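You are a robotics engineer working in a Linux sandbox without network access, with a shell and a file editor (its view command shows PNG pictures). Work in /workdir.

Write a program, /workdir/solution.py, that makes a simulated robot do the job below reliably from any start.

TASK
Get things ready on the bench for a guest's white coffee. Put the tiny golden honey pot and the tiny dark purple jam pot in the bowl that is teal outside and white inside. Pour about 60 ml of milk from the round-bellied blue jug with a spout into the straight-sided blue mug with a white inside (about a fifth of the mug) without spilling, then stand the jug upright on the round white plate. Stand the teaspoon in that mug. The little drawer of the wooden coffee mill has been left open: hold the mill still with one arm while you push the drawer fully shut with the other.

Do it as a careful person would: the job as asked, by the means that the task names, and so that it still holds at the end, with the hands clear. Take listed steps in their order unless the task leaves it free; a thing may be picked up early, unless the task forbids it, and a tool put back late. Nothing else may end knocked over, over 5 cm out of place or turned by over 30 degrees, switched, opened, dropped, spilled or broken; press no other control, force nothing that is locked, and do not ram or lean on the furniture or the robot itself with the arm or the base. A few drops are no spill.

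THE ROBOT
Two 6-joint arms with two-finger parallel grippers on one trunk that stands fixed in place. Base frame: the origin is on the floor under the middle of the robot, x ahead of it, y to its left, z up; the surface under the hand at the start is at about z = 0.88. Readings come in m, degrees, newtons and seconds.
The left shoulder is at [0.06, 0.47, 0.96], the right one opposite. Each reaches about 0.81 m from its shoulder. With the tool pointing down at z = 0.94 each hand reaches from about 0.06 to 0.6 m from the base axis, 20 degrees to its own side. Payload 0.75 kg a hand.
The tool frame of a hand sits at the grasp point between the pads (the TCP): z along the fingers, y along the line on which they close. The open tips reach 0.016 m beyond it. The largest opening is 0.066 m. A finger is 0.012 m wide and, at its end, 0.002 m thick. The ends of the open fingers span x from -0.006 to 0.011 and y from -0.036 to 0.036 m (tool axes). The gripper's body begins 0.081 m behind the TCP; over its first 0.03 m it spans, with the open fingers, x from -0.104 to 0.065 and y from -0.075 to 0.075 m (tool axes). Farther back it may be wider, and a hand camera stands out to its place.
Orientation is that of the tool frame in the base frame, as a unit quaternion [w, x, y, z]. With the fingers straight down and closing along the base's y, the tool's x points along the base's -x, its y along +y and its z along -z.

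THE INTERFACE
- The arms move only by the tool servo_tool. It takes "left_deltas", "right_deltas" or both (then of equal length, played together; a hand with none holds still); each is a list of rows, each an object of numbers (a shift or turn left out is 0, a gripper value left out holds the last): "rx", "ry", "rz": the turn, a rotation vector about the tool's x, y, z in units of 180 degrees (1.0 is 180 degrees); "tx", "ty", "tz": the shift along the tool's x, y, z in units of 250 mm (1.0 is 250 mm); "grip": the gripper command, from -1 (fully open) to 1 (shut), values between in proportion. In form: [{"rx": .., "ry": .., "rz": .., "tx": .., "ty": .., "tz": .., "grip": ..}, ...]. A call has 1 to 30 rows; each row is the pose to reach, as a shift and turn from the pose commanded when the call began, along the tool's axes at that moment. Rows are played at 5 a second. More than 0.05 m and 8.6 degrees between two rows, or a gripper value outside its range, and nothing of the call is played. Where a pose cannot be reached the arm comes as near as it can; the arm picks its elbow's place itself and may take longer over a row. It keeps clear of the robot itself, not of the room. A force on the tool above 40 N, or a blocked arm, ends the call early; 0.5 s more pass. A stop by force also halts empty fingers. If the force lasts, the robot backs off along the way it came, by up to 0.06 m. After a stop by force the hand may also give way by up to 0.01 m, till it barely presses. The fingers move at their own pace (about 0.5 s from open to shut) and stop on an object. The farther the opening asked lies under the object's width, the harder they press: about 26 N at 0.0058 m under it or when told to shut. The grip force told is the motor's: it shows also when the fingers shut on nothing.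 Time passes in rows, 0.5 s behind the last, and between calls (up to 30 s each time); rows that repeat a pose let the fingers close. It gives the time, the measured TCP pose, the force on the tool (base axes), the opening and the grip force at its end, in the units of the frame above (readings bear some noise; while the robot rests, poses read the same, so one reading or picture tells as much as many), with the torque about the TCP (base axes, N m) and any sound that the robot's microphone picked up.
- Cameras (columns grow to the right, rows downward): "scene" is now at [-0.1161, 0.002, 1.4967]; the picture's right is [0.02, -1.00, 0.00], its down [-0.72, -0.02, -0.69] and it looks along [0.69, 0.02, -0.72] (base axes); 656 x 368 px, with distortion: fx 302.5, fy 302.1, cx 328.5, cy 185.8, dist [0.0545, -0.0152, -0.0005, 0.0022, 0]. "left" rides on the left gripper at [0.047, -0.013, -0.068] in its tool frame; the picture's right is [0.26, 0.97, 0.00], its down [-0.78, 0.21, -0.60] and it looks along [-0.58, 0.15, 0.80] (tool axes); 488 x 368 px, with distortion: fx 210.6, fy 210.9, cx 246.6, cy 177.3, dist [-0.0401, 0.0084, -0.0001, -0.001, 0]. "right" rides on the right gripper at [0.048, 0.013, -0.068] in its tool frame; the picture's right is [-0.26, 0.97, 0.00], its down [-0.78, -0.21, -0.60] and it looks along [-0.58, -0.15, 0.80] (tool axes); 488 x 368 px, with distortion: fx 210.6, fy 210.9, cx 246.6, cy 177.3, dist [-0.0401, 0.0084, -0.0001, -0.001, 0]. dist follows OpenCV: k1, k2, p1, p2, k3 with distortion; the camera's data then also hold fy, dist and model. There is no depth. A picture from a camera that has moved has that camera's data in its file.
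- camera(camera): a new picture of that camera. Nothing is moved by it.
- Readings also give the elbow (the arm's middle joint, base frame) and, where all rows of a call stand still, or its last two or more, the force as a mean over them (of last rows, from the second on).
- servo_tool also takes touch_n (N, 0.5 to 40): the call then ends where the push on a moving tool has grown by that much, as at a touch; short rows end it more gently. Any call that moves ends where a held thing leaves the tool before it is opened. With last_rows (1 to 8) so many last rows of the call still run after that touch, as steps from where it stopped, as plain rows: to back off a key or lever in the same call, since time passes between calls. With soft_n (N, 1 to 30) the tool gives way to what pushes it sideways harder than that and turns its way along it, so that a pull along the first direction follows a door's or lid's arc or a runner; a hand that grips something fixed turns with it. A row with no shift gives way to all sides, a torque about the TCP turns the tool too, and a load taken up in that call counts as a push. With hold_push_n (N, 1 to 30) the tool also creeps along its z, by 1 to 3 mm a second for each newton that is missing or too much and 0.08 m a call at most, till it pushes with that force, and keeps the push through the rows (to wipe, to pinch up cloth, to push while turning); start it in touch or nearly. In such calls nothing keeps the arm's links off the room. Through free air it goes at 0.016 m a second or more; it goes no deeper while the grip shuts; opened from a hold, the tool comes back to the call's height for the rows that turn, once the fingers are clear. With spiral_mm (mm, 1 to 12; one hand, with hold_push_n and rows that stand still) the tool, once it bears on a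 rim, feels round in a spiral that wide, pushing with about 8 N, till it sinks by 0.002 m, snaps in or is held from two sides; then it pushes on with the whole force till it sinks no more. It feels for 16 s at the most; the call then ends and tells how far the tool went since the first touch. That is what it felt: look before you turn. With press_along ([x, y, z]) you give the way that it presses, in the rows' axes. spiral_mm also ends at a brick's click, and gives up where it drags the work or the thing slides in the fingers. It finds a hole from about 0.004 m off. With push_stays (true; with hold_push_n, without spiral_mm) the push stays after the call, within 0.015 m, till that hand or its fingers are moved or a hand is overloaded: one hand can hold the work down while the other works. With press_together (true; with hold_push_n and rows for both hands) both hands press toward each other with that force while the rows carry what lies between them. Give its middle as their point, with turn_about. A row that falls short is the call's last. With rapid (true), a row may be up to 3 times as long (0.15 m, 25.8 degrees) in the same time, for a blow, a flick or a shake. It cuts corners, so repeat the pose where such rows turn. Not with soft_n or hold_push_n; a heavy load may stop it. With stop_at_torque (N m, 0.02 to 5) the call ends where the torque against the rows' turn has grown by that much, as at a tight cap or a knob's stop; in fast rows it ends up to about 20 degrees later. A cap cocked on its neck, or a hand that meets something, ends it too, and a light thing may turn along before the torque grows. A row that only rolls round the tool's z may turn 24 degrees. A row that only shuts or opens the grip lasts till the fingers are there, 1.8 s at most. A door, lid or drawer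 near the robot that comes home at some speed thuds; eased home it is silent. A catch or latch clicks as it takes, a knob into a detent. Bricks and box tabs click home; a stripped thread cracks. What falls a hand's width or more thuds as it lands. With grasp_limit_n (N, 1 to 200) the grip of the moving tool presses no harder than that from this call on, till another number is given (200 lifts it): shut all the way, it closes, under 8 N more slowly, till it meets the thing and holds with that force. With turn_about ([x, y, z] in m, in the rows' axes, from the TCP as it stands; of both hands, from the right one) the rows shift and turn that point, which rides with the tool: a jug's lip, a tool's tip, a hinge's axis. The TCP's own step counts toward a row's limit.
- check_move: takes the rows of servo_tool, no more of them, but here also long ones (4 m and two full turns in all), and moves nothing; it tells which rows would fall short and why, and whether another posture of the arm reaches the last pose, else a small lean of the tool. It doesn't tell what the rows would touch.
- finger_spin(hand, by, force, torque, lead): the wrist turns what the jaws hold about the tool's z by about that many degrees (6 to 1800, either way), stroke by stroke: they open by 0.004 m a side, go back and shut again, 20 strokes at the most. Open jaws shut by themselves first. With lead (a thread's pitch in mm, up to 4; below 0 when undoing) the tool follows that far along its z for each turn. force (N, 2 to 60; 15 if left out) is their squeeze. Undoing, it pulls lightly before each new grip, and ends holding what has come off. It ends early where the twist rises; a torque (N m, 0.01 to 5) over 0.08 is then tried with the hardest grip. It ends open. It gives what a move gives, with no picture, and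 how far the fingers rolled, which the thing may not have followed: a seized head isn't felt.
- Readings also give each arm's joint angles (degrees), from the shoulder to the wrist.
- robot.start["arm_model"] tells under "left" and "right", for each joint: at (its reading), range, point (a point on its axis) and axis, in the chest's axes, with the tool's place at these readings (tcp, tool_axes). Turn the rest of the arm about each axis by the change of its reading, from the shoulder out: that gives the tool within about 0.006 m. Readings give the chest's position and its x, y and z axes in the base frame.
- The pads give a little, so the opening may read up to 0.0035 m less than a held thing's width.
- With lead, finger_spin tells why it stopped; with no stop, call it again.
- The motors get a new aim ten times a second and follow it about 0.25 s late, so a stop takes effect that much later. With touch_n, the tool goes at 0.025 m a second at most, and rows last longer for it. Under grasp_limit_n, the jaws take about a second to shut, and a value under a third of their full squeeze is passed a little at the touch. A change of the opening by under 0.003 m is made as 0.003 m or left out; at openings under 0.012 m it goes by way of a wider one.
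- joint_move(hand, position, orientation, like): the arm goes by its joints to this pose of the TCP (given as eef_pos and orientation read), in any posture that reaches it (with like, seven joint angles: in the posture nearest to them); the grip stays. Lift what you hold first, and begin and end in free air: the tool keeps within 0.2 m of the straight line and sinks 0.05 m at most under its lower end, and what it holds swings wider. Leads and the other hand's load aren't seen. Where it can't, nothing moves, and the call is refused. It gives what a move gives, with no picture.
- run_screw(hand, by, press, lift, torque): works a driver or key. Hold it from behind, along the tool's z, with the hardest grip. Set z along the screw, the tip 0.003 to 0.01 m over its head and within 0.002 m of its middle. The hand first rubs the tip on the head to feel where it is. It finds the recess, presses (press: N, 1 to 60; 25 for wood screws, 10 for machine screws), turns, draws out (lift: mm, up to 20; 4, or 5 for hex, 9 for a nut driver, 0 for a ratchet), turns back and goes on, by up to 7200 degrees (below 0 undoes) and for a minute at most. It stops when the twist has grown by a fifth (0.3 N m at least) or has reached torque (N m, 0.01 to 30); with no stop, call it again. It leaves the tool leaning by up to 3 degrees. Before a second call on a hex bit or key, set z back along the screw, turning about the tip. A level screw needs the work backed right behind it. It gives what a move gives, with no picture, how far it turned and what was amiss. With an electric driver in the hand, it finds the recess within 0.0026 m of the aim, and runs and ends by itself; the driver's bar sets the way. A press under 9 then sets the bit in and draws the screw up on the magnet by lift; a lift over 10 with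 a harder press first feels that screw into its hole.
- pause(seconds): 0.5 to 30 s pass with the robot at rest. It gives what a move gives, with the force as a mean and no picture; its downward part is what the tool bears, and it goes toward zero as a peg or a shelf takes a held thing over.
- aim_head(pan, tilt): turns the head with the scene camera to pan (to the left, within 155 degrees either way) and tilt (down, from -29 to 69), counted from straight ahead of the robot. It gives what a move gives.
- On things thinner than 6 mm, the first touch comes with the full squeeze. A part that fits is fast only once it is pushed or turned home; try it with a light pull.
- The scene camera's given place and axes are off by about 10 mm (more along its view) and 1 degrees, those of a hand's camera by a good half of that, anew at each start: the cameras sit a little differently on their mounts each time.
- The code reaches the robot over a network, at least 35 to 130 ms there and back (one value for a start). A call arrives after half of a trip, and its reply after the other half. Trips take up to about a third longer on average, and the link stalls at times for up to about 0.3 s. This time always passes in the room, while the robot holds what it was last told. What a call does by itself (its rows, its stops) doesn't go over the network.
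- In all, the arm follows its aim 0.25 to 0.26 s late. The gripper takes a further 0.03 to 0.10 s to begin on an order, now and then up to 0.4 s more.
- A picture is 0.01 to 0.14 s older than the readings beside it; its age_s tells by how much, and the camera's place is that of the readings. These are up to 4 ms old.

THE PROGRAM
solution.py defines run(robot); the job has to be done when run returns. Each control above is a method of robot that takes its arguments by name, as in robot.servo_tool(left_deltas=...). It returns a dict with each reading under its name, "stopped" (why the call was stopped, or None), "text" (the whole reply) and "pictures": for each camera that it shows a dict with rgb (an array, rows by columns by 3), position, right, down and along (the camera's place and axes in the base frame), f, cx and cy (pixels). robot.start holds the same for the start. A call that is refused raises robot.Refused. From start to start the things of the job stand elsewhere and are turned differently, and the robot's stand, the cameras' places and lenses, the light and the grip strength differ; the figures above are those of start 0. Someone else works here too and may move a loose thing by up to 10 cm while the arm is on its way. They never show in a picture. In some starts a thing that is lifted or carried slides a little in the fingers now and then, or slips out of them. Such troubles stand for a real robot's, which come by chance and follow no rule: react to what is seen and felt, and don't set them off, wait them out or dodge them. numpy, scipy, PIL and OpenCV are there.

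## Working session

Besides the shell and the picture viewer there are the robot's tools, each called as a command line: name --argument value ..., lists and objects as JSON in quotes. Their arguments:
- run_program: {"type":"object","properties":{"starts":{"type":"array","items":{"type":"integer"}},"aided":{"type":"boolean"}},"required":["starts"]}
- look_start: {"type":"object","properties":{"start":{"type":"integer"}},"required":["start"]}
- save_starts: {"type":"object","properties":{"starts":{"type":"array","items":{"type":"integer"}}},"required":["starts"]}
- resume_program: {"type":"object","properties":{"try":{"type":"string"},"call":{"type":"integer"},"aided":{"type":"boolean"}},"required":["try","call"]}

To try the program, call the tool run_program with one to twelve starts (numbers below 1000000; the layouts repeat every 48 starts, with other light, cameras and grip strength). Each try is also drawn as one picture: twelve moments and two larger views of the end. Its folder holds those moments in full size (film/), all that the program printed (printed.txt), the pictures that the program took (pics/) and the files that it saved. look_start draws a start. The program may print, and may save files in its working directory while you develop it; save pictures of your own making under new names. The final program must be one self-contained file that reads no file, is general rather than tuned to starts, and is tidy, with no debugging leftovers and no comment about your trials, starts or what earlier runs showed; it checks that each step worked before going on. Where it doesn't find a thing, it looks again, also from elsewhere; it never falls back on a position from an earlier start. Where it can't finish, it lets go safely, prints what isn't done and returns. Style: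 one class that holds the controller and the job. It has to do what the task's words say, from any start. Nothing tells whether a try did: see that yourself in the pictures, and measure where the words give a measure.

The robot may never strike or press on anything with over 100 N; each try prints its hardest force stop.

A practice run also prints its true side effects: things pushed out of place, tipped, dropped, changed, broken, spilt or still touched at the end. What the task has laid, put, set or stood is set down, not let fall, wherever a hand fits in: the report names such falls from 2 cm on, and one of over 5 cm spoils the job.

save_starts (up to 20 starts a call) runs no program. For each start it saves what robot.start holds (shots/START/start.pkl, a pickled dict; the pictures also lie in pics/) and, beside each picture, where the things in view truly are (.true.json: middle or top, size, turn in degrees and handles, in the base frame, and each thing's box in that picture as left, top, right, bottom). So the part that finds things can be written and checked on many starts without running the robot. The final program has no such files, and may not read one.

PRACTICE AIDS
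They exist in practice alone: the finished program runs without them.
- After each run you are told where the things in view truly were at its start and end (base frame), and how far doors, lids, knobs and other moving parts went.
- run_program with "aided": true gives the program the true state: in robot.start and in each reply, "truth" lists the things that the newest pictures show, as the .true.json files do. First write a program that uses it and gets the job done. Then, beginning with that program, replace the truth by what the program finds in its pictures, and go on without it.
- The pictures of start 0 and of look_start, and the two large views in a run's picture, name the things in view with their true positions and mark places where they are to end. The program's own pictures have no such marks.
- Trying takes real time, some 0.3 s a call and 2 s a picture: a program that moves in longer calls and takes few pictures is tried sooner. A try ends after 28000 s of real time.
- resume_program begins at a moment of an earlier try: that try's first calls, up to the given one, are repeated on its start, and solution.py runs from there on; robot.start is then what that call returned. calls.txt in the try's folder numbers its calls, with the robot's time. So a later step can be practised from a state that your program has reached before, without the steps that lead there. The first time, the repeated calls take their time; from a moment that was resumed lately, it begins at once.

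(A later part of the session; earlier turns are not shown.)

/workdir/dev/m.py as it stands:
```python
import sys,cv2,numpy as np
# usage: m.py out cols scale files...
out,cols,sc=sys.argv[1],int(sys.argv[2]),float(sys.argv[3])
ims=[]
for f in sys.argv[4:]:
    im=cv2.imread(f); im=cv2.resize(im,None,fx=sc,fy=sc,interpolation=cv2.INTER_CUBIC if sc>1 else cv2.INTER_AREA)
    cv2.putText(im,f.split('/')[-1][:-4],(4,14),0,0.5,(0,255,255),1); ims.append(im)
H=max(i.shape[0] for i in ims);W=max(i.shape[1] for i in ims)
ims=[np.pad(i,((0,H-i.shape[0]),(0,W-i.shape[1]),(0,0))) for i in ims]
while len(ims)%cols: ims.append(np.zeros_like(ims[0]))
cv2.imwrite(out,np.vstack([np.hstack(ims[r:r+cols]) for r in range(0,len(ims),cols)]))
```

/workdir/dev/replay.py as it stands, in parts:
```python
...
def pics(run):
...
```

```bash
cd /workdir; cat > dev/lg.py <<'E'
import sys,re
# compact log: lg.py run [from-pattern] [max lines]
L=open(f'/workdir/runs/{sys.argv[1]}/log.txt').read().splitlines(); pat=sys.argv[2] if len(sys.argv)>2 else ''; n=int(sys.argv[3]) if len(sys.argv)>3 else 60
i=next((k for k,l in enumerate(L) if pat in l),0); out=[]; last=''
for l in L[i:]:
    l=l.strip()
    if l.startswith('settle'): continue
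    if l.startswith('TRUE'):
        if l!=last: out.append('   '+l)
        last=l; continue
    l=re.sub(r' cpu=\d+','',l); l=re.sub(r'g=\S+ ','',l); l=l.replace(', ',',').replace('servo ','').replace('the commanded pose is now the measured one','')
    out.append(l[:200])
print('\n'.join(out[:n]))
E
python3 dev/lg.py 015_start47 gripped 62; echo; python3 dev/lg.py 015_start16 "mill plan" 45; for s in 0 3; do python3 dev/lg.py 015_start$s gripped 90 | grep -E "TRUE|pushed"; done
```

```text
t=18.5 gripped mill 0.016 33.2
[16] t=18.5 right mill:0.59
#16 l n=17 t=22.9 p=[0.4764,0.214,0.9636] w=0.0 F=[-11.6,6.0,0.2] q=[22,8,126,128,30,-52]
   TRUE e mill [0.603, 0.114, 0.978] y-125.0 t0 drawer 0.06  crank -0.0
[17] t=22.9 left drawer:0.47 mill:0.69
#18 l n=3 t=24.4 p=[0.4869,0.1857,0.9341] w=0.0 F=[-10.4,6.7,5.9] q=[26,15,122,135,30,-57]
   TRUE e mill [0.603, 0.114, 0.978] y-125.0 t0 drawer 0.0537  crank -0.0
#19 l n=1 t=25.2 p=[0.4873,0.1847,0.9341] w=0.0 F=[2.3,-1.0,6.6] q=[26,15,122,136,30,-58]
   TRUE e mill [0.603, 0.114, 0.978] y-125.0 t0 drawer 0.053  crank -0.0
#20 l n=1 t=26.1 p=[0.4872,0.1848,0.9341] w=0.0 F=[8.3,-2.9,7.0] q=[26,15,122,136,30,-58]
   TRUE e mill [0.603, 0.114, 0.978] y-125.0 t0 drawer 0.0531  crank -0.0
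#21 l n=1 t=27.0 p=[0.4867,0.1855,0.934] w=0.0 F=[5.5,0.3,6.0] q=[26,15,122,135,30,-56]
   TRUE e mill [0.603, 0.114, 0.978] y-125.0 t0 drawer 0.0543  crank -0.0
[18] t=27.0 left drawer:0.60 mill:0.69
#23 l n=1 t=28.1 p=[0.4912,0.1834,0.9342] w=0.0 F=[-13.5,4.4,3.7] q=[25,16,121,130,30,-54]
   TRUE e mill [0.603, 0.114, 0.978] y-125.0 t0 drawer 0.0492  crank -0.0
[19] t=28.1 right mill:0.64
#25 l n=8 t=30.5 p=[0.5196,0.1648,0.9345] w=0.0 F=[-11.7,8.3,4.0] q=[26,21,113,128,28,-50]
   TRUE e mill [0.603, 0.114, 0.978] y-124.0 t0 drawer 0.0155  crank -0.0
[20] t=30.5 right mill:0.66
t=30.5 pushed 0.034 given -0.0003 left 0.0334
#27 l n=2 t=31.7 p=[0.527,0.1611,0.9346] w=0.0 F=[-10.7,8.6,4.4] q=[26,22,111,127,28,-48]
   TRUE e mill [0.603, 0.114, 0.978] y-124.0 t0 drawer 0.0076  crank -0.0
[21] t=31.7 right mill:0.67
t=31.7 pushed 0.026 given -0.0004 left 0.0253
#29 l n=2 t=32.9 p=[0.5335,0.1569,0.9346] w=0.0 F=[-13.1,9.4,5.1] q=[26,23,109,126,27,-47]  heard: thud
   TRUE e mill [0.603, 0.114, 0.978] y-124.0 t0 drawer -0.0  crank -0.0
[22] t=32.9 right mill:0.67
t=32.9 pushed 0.018 given -0.0002 left 0.0177
#31 l n=2 t=34.1 p=[0.5392,0.1525,0.9346] w=0.0 F=[-19.3,13.6,5.9] q=[26,24,107,124,26,-46]
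   TRUE e mill [0.609, 0.11, 0.978] y-125.0 t0 drawer -0.0  crank -0.0
[23] t=34.1 right mill:0.67
t=34.1 pushed 0.01 given 0.0054 left 0.0166
#33 l n=2 t=35.3 p=[0.5256,0.1664,0.9413] w=0.0 F=[12.3,-7.3,-4.6] q=[26,20,111,124,26,-46]
   TRUE e mill [0.609, 0.11, 0.978] y-125.0 t0 drawer 0.0037  crank -0.0
#35 r n=1 t=36.5 p=[0.617,0.0208,0.9839] w=0.0338 F=[-27.8,-16.7,0.8] q=[32,59,33,61,42,20]
#36 r n=7 t=38.6 p=[0.5959,-0.0407,1.0069] w=0.0338 F=[24.9,15.1,-3.0] q=[28,42,60,73,42,2]
#37 l n=17 t=42.9 p=[0.2819,0.3498,1.1728] w=0.0 F=[1.0,0.2,-9.0] q=[19,-27,96,12,95,-38]
#38 l n=1 t=44.2 p=[0.2813,0.3501,1.1738] w=0.0661 F=[1.5,1.3,-8.2] q=[19,-27,96,12,95,-38]
#39 r n=15 t=47.9 p=[0.2718,-0.3623,1.1693] w=0.0338 F=[10.3,4.6,9.4] q=[18,-28,97,11,98,-41]
#40 r n=1 t=50.2 p=[0.2719,-0.3628,1.1692] w=0.0657 F=[-1.1,2.4,-0.6] q=[17,-28,97,11,98,-42]
[25] t=50.2 scene bowl:0.77 honey:0.96 jam:1.00 jug:0.90 mill:0.83 mug:0.86 plate:0.85 spoon:0.83
[26] t=50.2 scene
[27] t=50.2 left honey:1.00 jam:0.93 jug:0.94 mill:0.86 mug:0.69 plate:0.86 spoon:0.42
[28] t=50.2 right jug:0.89 mill:0.77 mug:0.86 plate:0.90 spoon:0.91
[29] t=50.2 scene
[30] t=50.2 left honey:1.00 jam:0.93 jug:0.92 mill:0.87 mug:0.67 plate:0.89
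[31] t=50.2 right jug:0.89 mill:0.79 mug:0.85 plate:0.90 spoon:0.91
[32] t=50.2 scene mill:0.85
[33] t=50.2 left mill:0.87
[34] t=50.2 right mill:0.77
places plate=[ 457. -254.]/-0 bowl=[365. 497.]/-0 mu-62.]/-171 ju 36.]/1 mill=[602. 118.]/-124 drawer=[599. 120.]/-124 honey=[331. 373.]/-0 jam=[423. 187.]/-0 spoon=[ 365. -142.]/-88
t=50.2 drawer gap 0.0034

t=5.4 mill plan 0.023 right [[-0.594,0.514,-0.618],[-0.005,-0.054,0.165]] -0.028 [ 75.  70. 270.   0.]
#7 r n=13 t=14.4 p=[0.4187,0.0538,1.067] w=0.0339 F=[-8.5,-16.3,-4.8] q=[59,26,65,-18,42,-11]
   TRUE e mill [0.501, 0.078, 0.978] y-96.0 t0 drawer 0.06  crank 0.0
[16] t=14.4 right drawer:0.74 honey:0.93 jam:0.89 mill:0.71 GONE bowl
#9 r n=1 t=15.4 p=[0.4276,0.0554,1.0747] w=0.0339 F=[-11.2,-17.2,-7.2] q=[58,27,62,-16,42,-15]
#10 r n=2 t=16.5 p=[0.4414,0.072,1.0584] w=0.0339 F=[-13.4,-19.7,-6.6] q=[58,33,56,-15,42,-16]
[17] t=16.5 right drawer:0.61 honey:1.00 jam:0.78 mill:0.60
#12 r n=2 t=17.8 p=[0.459,0.0892,1.0394] w=0.0339 F=[-13.9,-21.2,-6.1] q=[57,39,48,-14,43,-17]
[18] t=17.8 right drawer:0.70 jam:0.80 mill:0.43
#14 r n=1 t=19.0 p=[0.459,0.0903,1.0378] w=0.0086 F=[-6.1,-9.3,0.5] q=[57,40,48,-14,43,-17]
   TRUE e mill [0.504, 0.075, 0.978] y-98.0 t0 drawer 0.0596  crank -1.0
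t=19.0 gripped mill 0.0086 32.9
[19] t=19.0 right bowl:0.54 drawer:0.56 jam:0.71 mill:0.37
t=19.0 TROUBLE the left arm has no free way
#16 r n=1 t=20.9 p=[0.4605,0.0906,1.0386] w=0.0288 F=[3.2,6.3,5.9] q=[57,40,48,-14,43,-18]
#17 r n=7 t=23.0 p=[0.4206,0.0516,1.0815] w=0.0288 F=[12.2,19.9,5.7] q=[59,25,64,-16,41,-15]
#18 l n=1 t=23.8 p=[0.2716,0.3596,1.1654] w=0.0659 F=[3.6,-1.6,1.9] q=[17,-28,98,13,98,-42]
#19 r n=13 t=27.1 p=[0.2682,-0.3589,1.1643] w=0.0288 F=[1.2,2.6,-6.9] q=[16,-29,99,14,97,-41]
   TRUE e mill [0.504, 0.075, 0.978] y-98.0 t0 drawer 0.0596
#20 r n=1 t=28.2 p=[0.267,-0.3593,1.1654] w=0.0656 F=[2.4,2.3,-5.1] q=[16,-29,99,14,97,-41]
[20] t=28.2 scene bowl:0.72 honey:1.00 jam:1.00 jug:0.96 mill:0.73 mug:0.77 plate:1.00 spoon:0.85
[21] t=28.2 scene
[22] t=28.2 left drawer:0.30 honey:1.00 jam:0.97 jug:0.93 mill:0.57 mug:0.77
[23] t=28.2 right drawer:0.50 jam:1.00 mill:0.70 mug:0.93 plate:0.94 spoon:0.90
[24] t=28.2 scene
[25] t=28.2 left drawer:0.30 honey:1.00 jam:0.97 jug:0.94 mill:0.70 mug:0.78
[26] t=28.2 right drawer:0.50 jam:1.00 mill:0.78 mug:0.93 plate:0.95 spoon:0.90
[27] t=28.2 scene mill:0.82
[28] t=28.2 left drawer:0.86 mill:0.70
[29] t=28.2 right drawer:0.75 mill:0.82
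places plate=[ 352. -358.]/0 bowl=[317. 434.]/-0 mu378. -149.]/-4 ju 30.]/167 mill=[508.  82.]/-97 drawer=[453.  88.]/-97 honey=[333. 241.]/-0 jam=[397. 211.]/0 spoon=[ 276. -193.]/-89
t=28.2 mill plan 0.0224 right [[-0.612,0.612,-0.5],[0.067,-0.071,0.112]] 0.0 [ 60.  70. 270.   0.]
#24 r n=13 t=33.9 p=[0.3871,-0.0162,1.0231] w=0.0336 F=[-5.1,-11.4,1.3] q=[61,12,101,-65,22,-12]
   TRUE e mill [0.504, 0.075, 0.978] y-98.0 t0 drawer 0.0596  crank -1.0
[30] t=33.9 right bowl:0.75 GONE mill
t=33.9 TROUBLE the mill is not where it was
#26 r n=13 t=37.3 p=[0.2655,-0.3611,1.1645] w=0.0336 F=[0.0,1.5,-8.3] q=[15,-29,99,15,98,-41]
   TRUE e mill [0.504, 0.075, 0.978] y-98.0 t0 drawer 0.0596
#27 r n=1 t=38.8 p=[0.2651,-0.3612,1.165] w=0.0656 F=[-1.5,-0.8,-3.1] q=[15,-29,99,15,98,-41]
   TRUE e mill [0.552, 0.027, 0.978] y-102.0 t0 drawer 0.0602  crank 0.5
   TRUE e mill [0.552, 0.027, 0.978] y-102.0 t0 drawer 0.0273  crank 0.5
t=30.5 pushed 0.034 given 0.0 left 0.0334
   TRUE e mill [0.552, 0.027, 0.978] y-102.0 t0 drawer 0.0188  crank 0.5
t=32.0 pushed 0.026 given 0.0 left 0.0253
   TRUE e mill [0.552, 0.027, 0.978] y-102.0 t0 drawer 0.012  crank 0.5
t=34.0 pushed 0.018 given 0.0001 left 0.0186
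   TRUE e mill [0.552, 0.027, 0.978] y-102.0 t0 drawer 0.0036  crank 0.5
t=35.5 pushed 0.01 given 0.0001 left 0.0102
   TRUE e mill [0.552, 0.027, 0.978] y-102.0 t0 drawer -0.0  crank 0.5
t=37.5 pushed 0.0 given 0.0002 left 0.0054
   TRUE e mill [0.553, 0.027, 0.978] y-102.0 t0 drawer -0.0  crank 0.5
t=38.9 pushed -0.004 given 0.0007 left 0.005
   TRUE e mill [0.555, 0.028, 0.978] y-102.0 t0 drawer -0.0  crank 0.5
t=41.0 pushed -0.008 given 0.0021 left 0.0055
   TRUE e mill [0.556, 0.029, 0.978] y-101.0 t0 drawer -0.0  crank 0.5
t=43.2 pushed -0.012 given 0.0031 left 0.0056
   TRUE e mill [0.556, 0.029, 0.978] y-101.0 t0 drawer 0.0  crank 0.5
   TRUE e mill [0.556, 0.029, 0.978] y-101.0 t0 drawer 0.0
   TRUE e mill [0.505, 0.061, 0.978] y-24.0 t0 drawer 0.06  crank -0.1
   TRUE e mill [0.505, 0.061, 0.978] y-24.0 t0 drawer 0.0273  crank -0.1
t=32.8 pushed 0.034 given 0.0002 left 0.0341
   TRUE e mill [0.505, 0.061, 0.978] y-24.0 t0 drawer 0.0197  crank -0.1
t=34.3 pushed 0.026 given 0.0002 left 0.0263
   TRUE e mill [0.505, 0.061, 0.978] y-24.0 t0 drawer 0.0137  crank -0.1
t=35.9 pushed 0.018 given 0.0001 left 0.0201
   TRUE e mill [0.505, 0.061, 0.978] y-24.0 t0 drawer 0.0026  crank -0.1
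t=37.5 pushed 0.01 given 0.0 left 0.0094
   TRUE e mill [0.507, 0.063, 0.978] y-23.0 t0 drawer -0.0  crank -0.0
t=39.6 pushed 0.0 given 0.0022 left 0.0055
   TRUE e mill [0.51, 0.067, 0.978] y-21.0 t0 drawer -0.0  crank -0.0
t=40.9 pushed -0.004 given 0.0021 left 0.0006
   TRUE e mill [0.51, 0.067, 0.978] y-21.0 t0 drawer 0.0  crank -0.0
   TRUE e mill [0.51, 0.067, 0.978] y-21.0 t0 drawer 0.0
```

```bash
cd /workdir/dev; grep -h "mill plan\|thud" ../runs/015_start{0,3,47}/log.txt | cut -c1-200; python3 m.py v.png 3 0.55 ../runs/015_start16/ov_0{18,19,30}_*.jpg ../runs/015_start47/ov_018*.jpg ../runs/015_start0/ov_*shot*.jpg ../runs/015_start3/ov_*shot*.jpg  | tail -1; python3 - <<'E'
from replay import *
S,R=pics('015_start16'); print([(r.n,r.camera,r.t) for r in R if r.camera!='scene'])
E
```

```text
 t=5.2 mill plan 0.029 left [[0.383, 0.63, -0.676], [-0.054, 0.005, 0.165]] 0.0 [105.  60. 315.  25.]
 t=5.5 mill plan 0.0291 left [[0.282, -0.076, -0.956], [-0.053, 0.012, 0.168]] 0.0 [120.  60.  90.  25.]
      #34 servo r n=6 t=39.6 p=[0.4868, -0.0071, 0.9422] w=0.0 g=25.2 F=[-18.6, -15.2, 1.7] q=[34, 42, 66, 62, 56, 0]  heard: thud
 t=4.5 mill plan 0.0189 right [[-0.908, -0.243, -0.342], [0.073, 0.066, 0.109]] 0.0 [ 75.  70. 270.   0.]
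      #29 servo l n=2 t=32.9 p=[0.5335, 0.1569, 0.9346] w=0.0 g=23.9 F=[-13.1, 9.4, 5.1] q=[26, 23, 109, 126, 27, -47]  heard: thud
[(6, 'left', 5.7), (7, 'right', 14.4), (10, 'right', 16.5), (15, 'right', 16.7), (18, 'right', 23.8), (21, 'right', 19.1), (33, 'left', 28.5), (34, 'right', 28.6), (37, 'right', 34.0)]
```

View /workdir/dev/v.png

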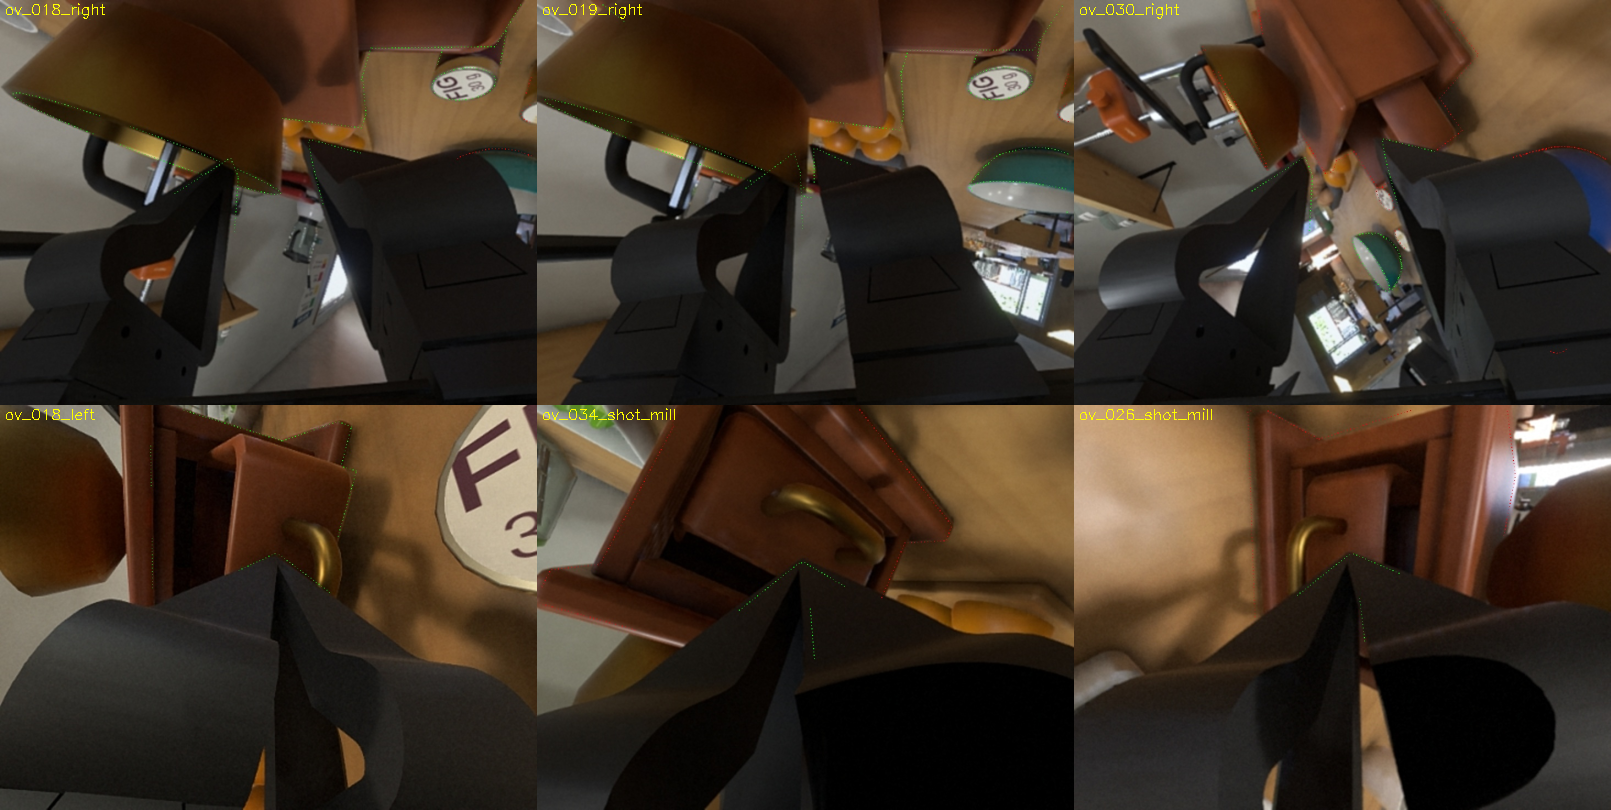

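```bash
cd /workdir; ls; ls dev dev/src; wc -l dev/src/*
```

```text
dev
pics
runs
shots
solution.py
start0
dev:
boxcal.py
boxcal2.py
build.py
col0.py
col1.pkl
col1.py
crops.py
dbg.py
ed.py
err.py
fake.py
fing.py
first.pkl
fit1.py
fit2.pkl
fit2.py
fric.py
j1.txt
j2.txt
kin.py
lg.py
m.py
ov_001_left.jpg
ov_002_right.jpg
ov_003_scene.jpg
ov_004_left.jpg
ov_005_right.jpg
ov_006_scene.jpg
ov_007_right.jpg
ov_008_scene.jpg
ov_009_right.jpg
ov_010_scene.jpg
ov_011_left.jpg
ov_012_right.jpg
poses.pkl
rec.py
replay.py
shapes0.py
sheet.py
sheet0.png
sheet1.png
sheet2.png
sheet3.png
sol.py
sp2.png
sp30.png
src
src_old_012
t_f.py
t_find.py
t_first.py
t_h.py
t_job.py
t_jug.py
t_level.py
t_level2.py
t_look.py
t_m.py
t_mill.py
t_mill2.py
t_near.py
t_p.py
t_x.py
tf.txt
v.png
v1.png
vis.py
x_g.py
x_gather.py
x_handle.py
x_handle2.py
x_mill.py
x_pour.py

dev/src:
a_head.py
b_state.py
c_vision.py
d_motion.py
e_handling.py
f_job.py
  211 dev/src/a_head.py
  125 dev/src/b_state.py
  469 dev/src/c_vision.py
  260 dev/src/d_motion.py
  171 dev/src/e_handling.py
  331 dev/src/f_job.py
 1567 total
```

```bash
cd /workdir/dev; cat src/a_head.py src/b_state.py
```

```text
"""Get the bench ready for a guest's white coffee with a two-armed robot.

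Every thing of the job is a small 3-D model. Its outline is fitted to the pictures, and one
Kalman filter holds the things' poses together with the errors of the cameras and the arms.
Grasps and paths are chosen by inverse kinematics and a clearance check on those models.
Lengths are in metres and angles in radians unless a name or a comment says otherwise.
"""
from itertools import product
from types import SimpleNamespace as Record

import cv2
import numpy as np
from scipy.sparse.csgraph import dijkstra
from scipy.spatial.transform import Rotation

MM = 0.001
DEG = np.pi / 180
BENCH = 0.88
HANDS = ("left", "right")

# The arms. Joint angles are kept in the right arm's sense of turning.
SHOULDER = {"left": np.array([0.06, 0.47, 0.96]), "right": np.array([0.06, -0.47, 0.96])}
SENSE = {"left": np.array([-1, 1, 1, -1, 1, -1]), "right": np.ones(6)}
UPPER_ARM, ELBOW_SET, FOREARM, HAND = 0.30585, 11.23 * DEG, 0.3, 0.2
JOINT_LOW = np.array([-170, -100, 18, -168, 12, -171]) * DEG
JOINT_HIGH = np.array([170, 67, 172, 168, 123, 171]) * DEG
OPEN = 0.066
TIP = np.array([0.0025, 0.0, 0.016])
CAMERA_MOUNT = {"left": np.array([0.047, -0.013, -0.068]), "right": np.array([0.048, 0.013, -0.068])}

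# Balls (x, y, z, radius in mm, tool frame) that cover a finger from its pad, and the hand.
FINGER_BALLS = np.array([[2.5, 1, 11, 5], [2.5, 3, 1, 7], [2, 6, -14, 10], [2, 10, -34, 15],
                         [0, 13, -60, 22]]) * MM
HAND_BALLS = np.array([[0, y, -103, 27] for y in (-52, -26, 0, 26, 52)]
                      + [[47, 0, -76, 26], [42, 0, -102, 24], [-82, 0, -108, 30], [-45, 0, -110, 22],
                         [0, 0, -140, 38], [0, 0, -172, 36], [0, 0, -200, 42]]) * MM

# Outer radius over height (mm) of the round things.
JUG_WALL = [(25, 0), (30, 8), (33.4, 20), (36.7, 33), (36.5, 46), (33.2, 60), (30.6, 70),
            (28.8, 80), (29.6, 90), (30.6, 100)]
JUG_LIP = np.array([-0.039, 0.0, 0.1])
MUG_RADIUS, MUG_FLOOR, MUG_RIM = 0.0333, 0.006, 0.088
HOPPER_RADIUS, HOPPER_RIM = 0.053, 0.165
MILL_CORNER, MILL_LID, DRAWER_FRONT, DRAWER_TRAVEL = 0.084, 0.104, 0.058, 0.076
BOWL_FLOOR, PLATE_FLOOR = 0.009, 0.005
SPOON_TIP, SPOON_END = np.array([[0.0227, 0.0, 0.0104], [-0.1164, 0.0, 0.003]])
MILK_ML = 60
ROOM = 0.014


class Trouble(Exception):
    """A step cannot go on as it was planned."""


def ramp(x, zero, one):
    return np.clip((x - zero) / (one - zero), 0, 1)


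def shift(x=0.0, y=0.0, z=0.0):
    """Pose (or array of poses) that only shifts."""
    x, y, z = np.broadcast_arrays(x, y, z)
    pose = np.tile(np.eye(4), x.shape + (1, 1))
    pose[..., 0, 3], pose[..., 1, 3], pose[..., 2, 3] = x, y, z
    return pose


def turn(axis, angle):
    """Pose (or array of poses) that only turns, about "x", "y" or "z"."""
    i, j = {"x": (1, 2), "y": (2, 0), "z": (0, 1)}[axis]
    pose = np.tile(np.eye(4), np.shape(angle) + (1, 1))
    pose[..., i, i] = pose[..., j, j] = np.cos(angle)
    pose[..., j, i] = np.sin(angle)
    pose[..., i, j] = -np.sin(angle)
    return pose


def nudge(vector):
    """Pose from a shift and a rotation vector."""
    pose = np.eye(4)
    pose[:3, :3] = cv2.Rodrigues(np.array(vector[3:6], float))[0]
    pose[:3, 3] = vector[:3]
    return pose


def pointing(heading, lean, roll=0.0):
    """Tool that leans from straight down toward a heading; it closes level at roll 0 and pi."""
    return turn("z", heading) @ turn("y", np.pi - np.asarray(lean)) @ turn("z", roll)


def fingertips(x, z, heading, lean, roll):
    """Tool that points so, with the middle of its fingertips at x and z."""
    return shift(x, 0.0, z) @ pointing(heading, lean, roll) @ shift(*-TIP)


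def moved(pose, points):
    return points @ np.swapaxes(pose[..., :3, :3], -1, -2) + pose[..., None, :3, 3]


def heading_of(pose):
    return np.arctan2(pose[..., 1, 0] - pose[..., 0, 1], pose[..., 0, 0] + pose[..., 1, 1])


def apart(a, b):
    """Distance and angle between poses."""
    cosine = (np.einsum("...ij,...ij->...", a[..., :3, :3], b[..., :3, :3]) - 1) / 2
    return np.linalg.norm(a[..., :3, 3] - b[..., :3, 3], axis=-1), np.arccos(np.clip(cosine, -1, 1))


def grid(*axes):
    """All combinations of the axes' values, as one flat array for each axis."""
    return np.array(list(product(*axes)), float).T


def ring(radius, z, count=32):
    angle = np.arange(count) * 2 * np.pi / count
    return np.c_[radius * np.cos(angle), radius * np.sin(angle), np.full(count, z)]


def lathe(colour, rings):
    return [(colour, np.r_[low, high]) for low, high in zip(rings, rings[1:])]


def block(colour, xs, ys, zs):
    return [(colour, np.array(list(product(xs, ys, zs)), float))]


def tube(colour, path, radius):
    ball = np.r_[ring(0.7, -0.7, 8), ring(1, 0, 8), ring(0.7, 0.7, 8), [[0, 0, 1], [0, 0, -1]]]
    return lathe(colour, [ball * radius + point for point in path])


def thing_models():
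    """The things of the job, in mm, with their feet at z = 0.

    pieces: convex, coloured point sets in drawing order ("any" hides and has no colour).
    solids: upright rounded boxes (x, y, half x, half y, rounding, bottom, top, wall if hollow).
    balls: balls (x, y, z, radius) that cover the thing while it is carried.
    blob: colour, height and radius of the patch by which the thing is first spotted.
    turns: how many headings to try; a handle, the spoon's bowl and the crank point along x.
    """
    def rings(wall):
        return [ring(*point) for point in wall]

    def pot(colour):
        return Record(
            pieces=lathe(colour, rings([(18.1, 1), (19.6, 32)]))
            + lathe("any", rings([(20.5, 32), (20.5, 40.5)])) + [("white", ring(19.3, 41))],
            solids=[(0, 0, 0, 0, 21, 0, 41)], balls=[(0, 0, 14, 23), (0, 0, 28, 23)],
            blob=("white", 41, 19), turns=1)

    jug = rings(JUG_WALL)
    for points in jug:
        side = np.arctan2(points[:, 1], -points[:, 0])
        points[:, 0] -= 8.5 * np.exp(-(side / 0.33) ** 2) * ramp(points[:, 2], 70, 100) ** 2
    jug_handle = [(26, 0, 87), (52, 0, 89), (68, 0, 79), (71.4, 0, 62), (59.4, 0, 41.5), (35.5, 0, 24)]
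    mug_handle = [(38, 0, 73), (60, 0, 72), (68.3, 0, 64), (69, 0, 36.5), (61, 0, 25), (40, 0, 18)]
    drawer_handle = [(-20, -60, 50), (-20, -80, 50), (-13, -88, 50), (13, -88, 50), (20, -80, 50),
                     (20, -60, 50)]
    models = {
        "plate": Record(
            pieces=[("white", ring(110.2, 18, 48))],
            solids=[(0, 0, 0, 0, 110, 0, 22)], blob=("white", 18, 110), turns=1),
        "bowl": Record(
            pieces=lathe("teal", rings([(30, 0), (49, 12), (59, 28), (66.7, 45), (72, 62)]))
            + [("white", ring(69.5, 62))],
            solids=[(0, 0, 0, 0, 73, 40, 63, 11), (0, 0, 0, 0, 66, 22, 40, 15), (0, 0, 0, 0, 55, 0, 22, 13)],
            blob=("white", 62, 70), turns=1),
        "mug": Record(
            pieces=tube("blue", mug_handle, (4.6, 5.5, 4.6))
            + lathe("blue", rings([(34, 0), (37.6, 6), (38.6, 87.5)])) + [("white", ring(35.2, 87.5))],
            solids=[(0, 0, 0, 0, 39, 0, 88, 4), (55, 0, 15, 0, 6, 14, 78)],
            blob=("white", 88, 35), turns=24),
        "jug": Record(
            pieces=tube("blue", jug_handle, (3.8, 6.5, 3.8)) + lathe("blue", jug)
            + [("any", ring(25, 100))],
            solids=[(0, 0, 0, 0, 37, 0, 64), (-4, 0, 4, 0, 31, 64, 100), (50, 0, 19, 0, 7, 20, 94)],
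            balls=[(0, 0, 21, 33), (0, 0, 40, 37), (0, 0, 62, 32), (0, 0, 85, 33), (56, 0, 74, 21), (50, 0, 44, 20)],
            blob=("blue", 55, 45), turns=24),
        "mill": Record(
            pieces=block("wood", (-74, 74), (-74, 74), (0, 10))
            + block("wood", (-59.3, 59.3), (-59.3, 59.3), (10, 99))
            + block("wood", (-66.5, 66.5), (-66.5, 66.5), (99, 108.3))
            + lathe("any", rings([(16, 112), (42.7, 129), (53.5, 165)])) + [("gold", ring(53.5, 165))]
            + tube("any", [(0, 60, 110), (0, 60, 180), (0, 0, 188), (0, 0, 198), (85, 0, 198)], 7)
            + tube("any", [(85, 0, 210), (85, 0, 238)], 13),
            solids=[(0, 0, 75, 75, 0, 0, 11), (0, 0, 60, 60, 0, 0, 99), (0, 0, 67, 67, 0, 99, 109),
                    (0, 60, 0, 0, 7, 109, 190), (0, 30, 0, 30, 7, 178, 194), (0, 0, 0, 0, 9, 109, 206),
                    (42, 0, 42, 0, 8, 191, 205), (85, 0, 0, 0, 14, 200, 255),
                    (0, 0, 0, 0, 54, 150, 165, 4), (0, 0, 0, 0, 49, 125, 150, 5)],
            blob=("wood", 60, 80), turns=24),
        "drawer": Record(
            pieces=block("wood", (-43.9, 43.9), (-57.5, 0), (21.7, 72.3))
            + tube("any", drawer_handle, 4),
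            solids=[(0, -29, 44, 29, 0, 21, 73), (0, -75, 21, 14, 4, 45, 55)], blob=None, turns=1),
        "honey": pot("gold"),
        "jam": pot("purple"),
        "spoon": Record(
            pieces=[("steel", np.array([[-116.4, -4.4, 3], [-116.4, 4.4, 3], [-22, -2.1, 13], [-22, 2.1, 13]])),
                    ("steel", ring(1, 10.4) * (22.7, 14, 1))],
            solids=[(-46, 0, 58, 0, 13, 0, 14)],
            balls=[(7, 0, 8, 16), (-8, 0, 8, 15)] + [(x, 0, 8, 8) for x in range(-30, -115, -14)],
            blob=("steel", 10, 16), turns=48),
    }
    for name, model in models.items():
        model.sure = 0.3
        model.pieces = [(colour, points * MM) for colour, points in model.pieces]
        model.solids = np.array([(solid + (0,))[:8] for solid in model.solids]) * MM
        model.balls = np.array(getattr(model, "balls", [])) * MM
    return models


class CoffeeJob:
    """The controller and the job."""

    def __init__(self, robot):
        self.robot = robot
        self.now = robot.start
        self.random = np.random.default_rng(0)
        self.things = thing_models()
        self.clutter = None
        self.bench_front = np.inf
        self.bench_colour = {}
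        self.last_view = {}
        self.uncalibrated = set(HANDS)
        self.doubted = set()
        self.command = {}
        self.opening = {hand: OPEN for hand in HANDS}
        self.least_width = {}
        self.rising = {hand: np.ones(6, bool) for hand in HANDS}
        self.trim = {hand: np.zeros((2, 6)) for hand in HANDS}

        def spread(shift_mm, turn_deg):
            return np.r_[np.broadcast_to(shift_mm, 3) * MM, np.broadcast_to(turn_deg, 3) * DEG]

        blocks = {"scene": spread((6, 6, 12), 0.8)}
        for hand in HANDS:
            blocks[hand] = spread((4.5, 4.5, 7), 0.5)
            blocks[hand + " base"] = spread(2.5, 0.5)
            blocks[hand + " joints"] = np.array([0.8, 0.7, 0.8, 2.5, 1.8, 1.5]) * DEG
        for name, thing in self.things.items():
            blocks[name] = spread(1, 1)
            thing.pose, thing.holder = None, None
        self.slot = {name: np.arange(6 * i, 6 * i + 6) for i, name in enumerate(blocks)}
        self.state = np.zeros(6 * len(blocks))
        self.covariance = np.diag(np.concatenate(list(blocks.values())) ** 2)

    # ------------------------------------------------------------------ kinematics and state

    def joints(self, hand):
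        return np.delete(self.now[hand + "_joint angles"], 2) * DEG * SENSE[hand]

    def width(self, hand):
        return self.now[hand + "_width"]

    @staticmethod
    def links(base, q):
        """Elbow frame and tool pose of an arm that stands on a base pose."""
        elbow = base @ turn("z", q[..., 0]) @ turn("y", q[..., 1] + ELBOW_SET) @ shift(z=UPPER_ARM)
        elbow = elbow @ turn("y", q[..., 2] - ELBOW_SET)
        wrist = elbow @ shift(z=FOREARM) @ turn("z", q[..., 3]) @ turn("y", q[..., 4])
        return elbow, wrist @ turn("z", q[..., 5]) @ shift(z=HAND)

    def read_tool(self, hand, q):
        """Tool pose as the robot itself reckons it."""
        return self.links(shift(*SHOULDER[hand]), q)[1]

    def base(self, hand):
        return shift(*SHOULDER[hand]) @ nudge(self.state[self.slot[hand + " base"]])

    def tool(self, hand, q=None):
        """True tool pose at the joint readings q, by the calibration so far."""
        q = self.joints(hand) if q is None else q
        return self.links(self.base(hand), q + self.state[self.slot[hand + " joints"]])[1]

    def solve(self, hand, poses):
        """Joint readings that give true tool poses; NaN where the arm doesn't reach."""
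        local = np.linalg.inv(self.base(hand)) @ poses
        x, y, z = np.moveaxis((local @ shift(z=-HAND))[..., :3, 3], -1, 0)
        square = x * x + y * y + z * z
        bend = np.arccos(np.clip((square - UPPER_ARM ** 2 - FOREARM ** 2) / (2 * UPPER_ARM * FOREARM), -1, 1))
        lift = np.arctan2(np.hypot(x, y), z) - np.arctan2(FOREARM * np.sin(bend), UPPER_ARM + FOREARM * np.cos(bend))
        waist = np.arctan2(y, x)
        wrist = turn("y", -lift - bend) @ turn("z", -waist) @ local
        q = np.stack([waist, lift - ELBOW_SET, bend + ELBOW_SET,
                      np.arctan2(wrist[..., 1, 2], wrist[..., 0, 2]),
                      np.arccos(np.clip(wrist[..., 2, 2], -1, 1)),
                      np.arctan2(wrist[..., 2, 1], -wrist[..., 2, 0])], -1)
        q = q - self.state[self.slot[hand + " joints"]]
        return np.where(((q > JOINT_LOW) & (q < JOINT_HIGH)).all(-1, keepdims=True), q, np.nan)

    def known(self):
        return [name for name, thing in self.things.items()
                if thing.pose is not None and self.things.get(thing.holder, thing).pose is not None]

    def own_pose(self, name):
        """A thing's pose in the frame of what holds it: the room, a hand or another thing."""
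        return self.things[name].pose @ nudge(self.state[self.slot[name]])

    def frame(self, holder):
        return np.eye(4) if holder is None else self.tool(holder) if holder in HANDS else self.pose(holder)

    def pose(self, name):
        return self.frame(self.things[name].holder) @ self.own_pose(name)

    def held(self, hand):
        return next((name for name in self.known() if self.things[name].holder == hand), None)

    def assume(self, name, pose, shift_mm, turn_deg, holder=None):
        """Start a thing's estimate anew, with these spreads along and about its own axes."""
        self.things[name].pose, self.things[name].holder = pose, holder
        slot = self.slot[name]
        self.state[slot] = self.covariance[slot] = self.covariance[:, slot] = 0
        self.loosen(name, shift_mm, turn_deg)

    def loosen(self, name, shift_mm, turn_deg):
        spread = np.r_[np.broadcast_to(shift_mm, 3) * MM, np.broadcast_to(turn_deg, 3) * DEG]
        self.covariance[self.slot[name], self.slot[name]] += spread ** 2 + 1e-12

    def sensitivity(self, pose_of, names):
        """How a pose shifts and turns in the room with the named blocks of the state."""
        back = np.linalg.inv(pose_of())
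        result = np.zeros((6, len(self.state)))
        for i in np.concatenate([self.slot[name] for name in names]):
            self.state[i] += 1e-6
            step = pose_of() @ back
            self.state[i] -= 1e-6
            result[:, i] = np.r_[step[:3, 3], step[2, 1], step[0, 2], step[1, 0]] / 1e-6
        return result

    def blocks_of(self, name):
        """The blocks of the state on which the pose of a camera or a thing depends."""
        holder = name if name in HANDS else self.things[name].holder if name in self.things else None
        if holder in HANDS:
            return [name, holder + " base", holder + " joints"]
        return [name] if holder is None else [name, holder]
```

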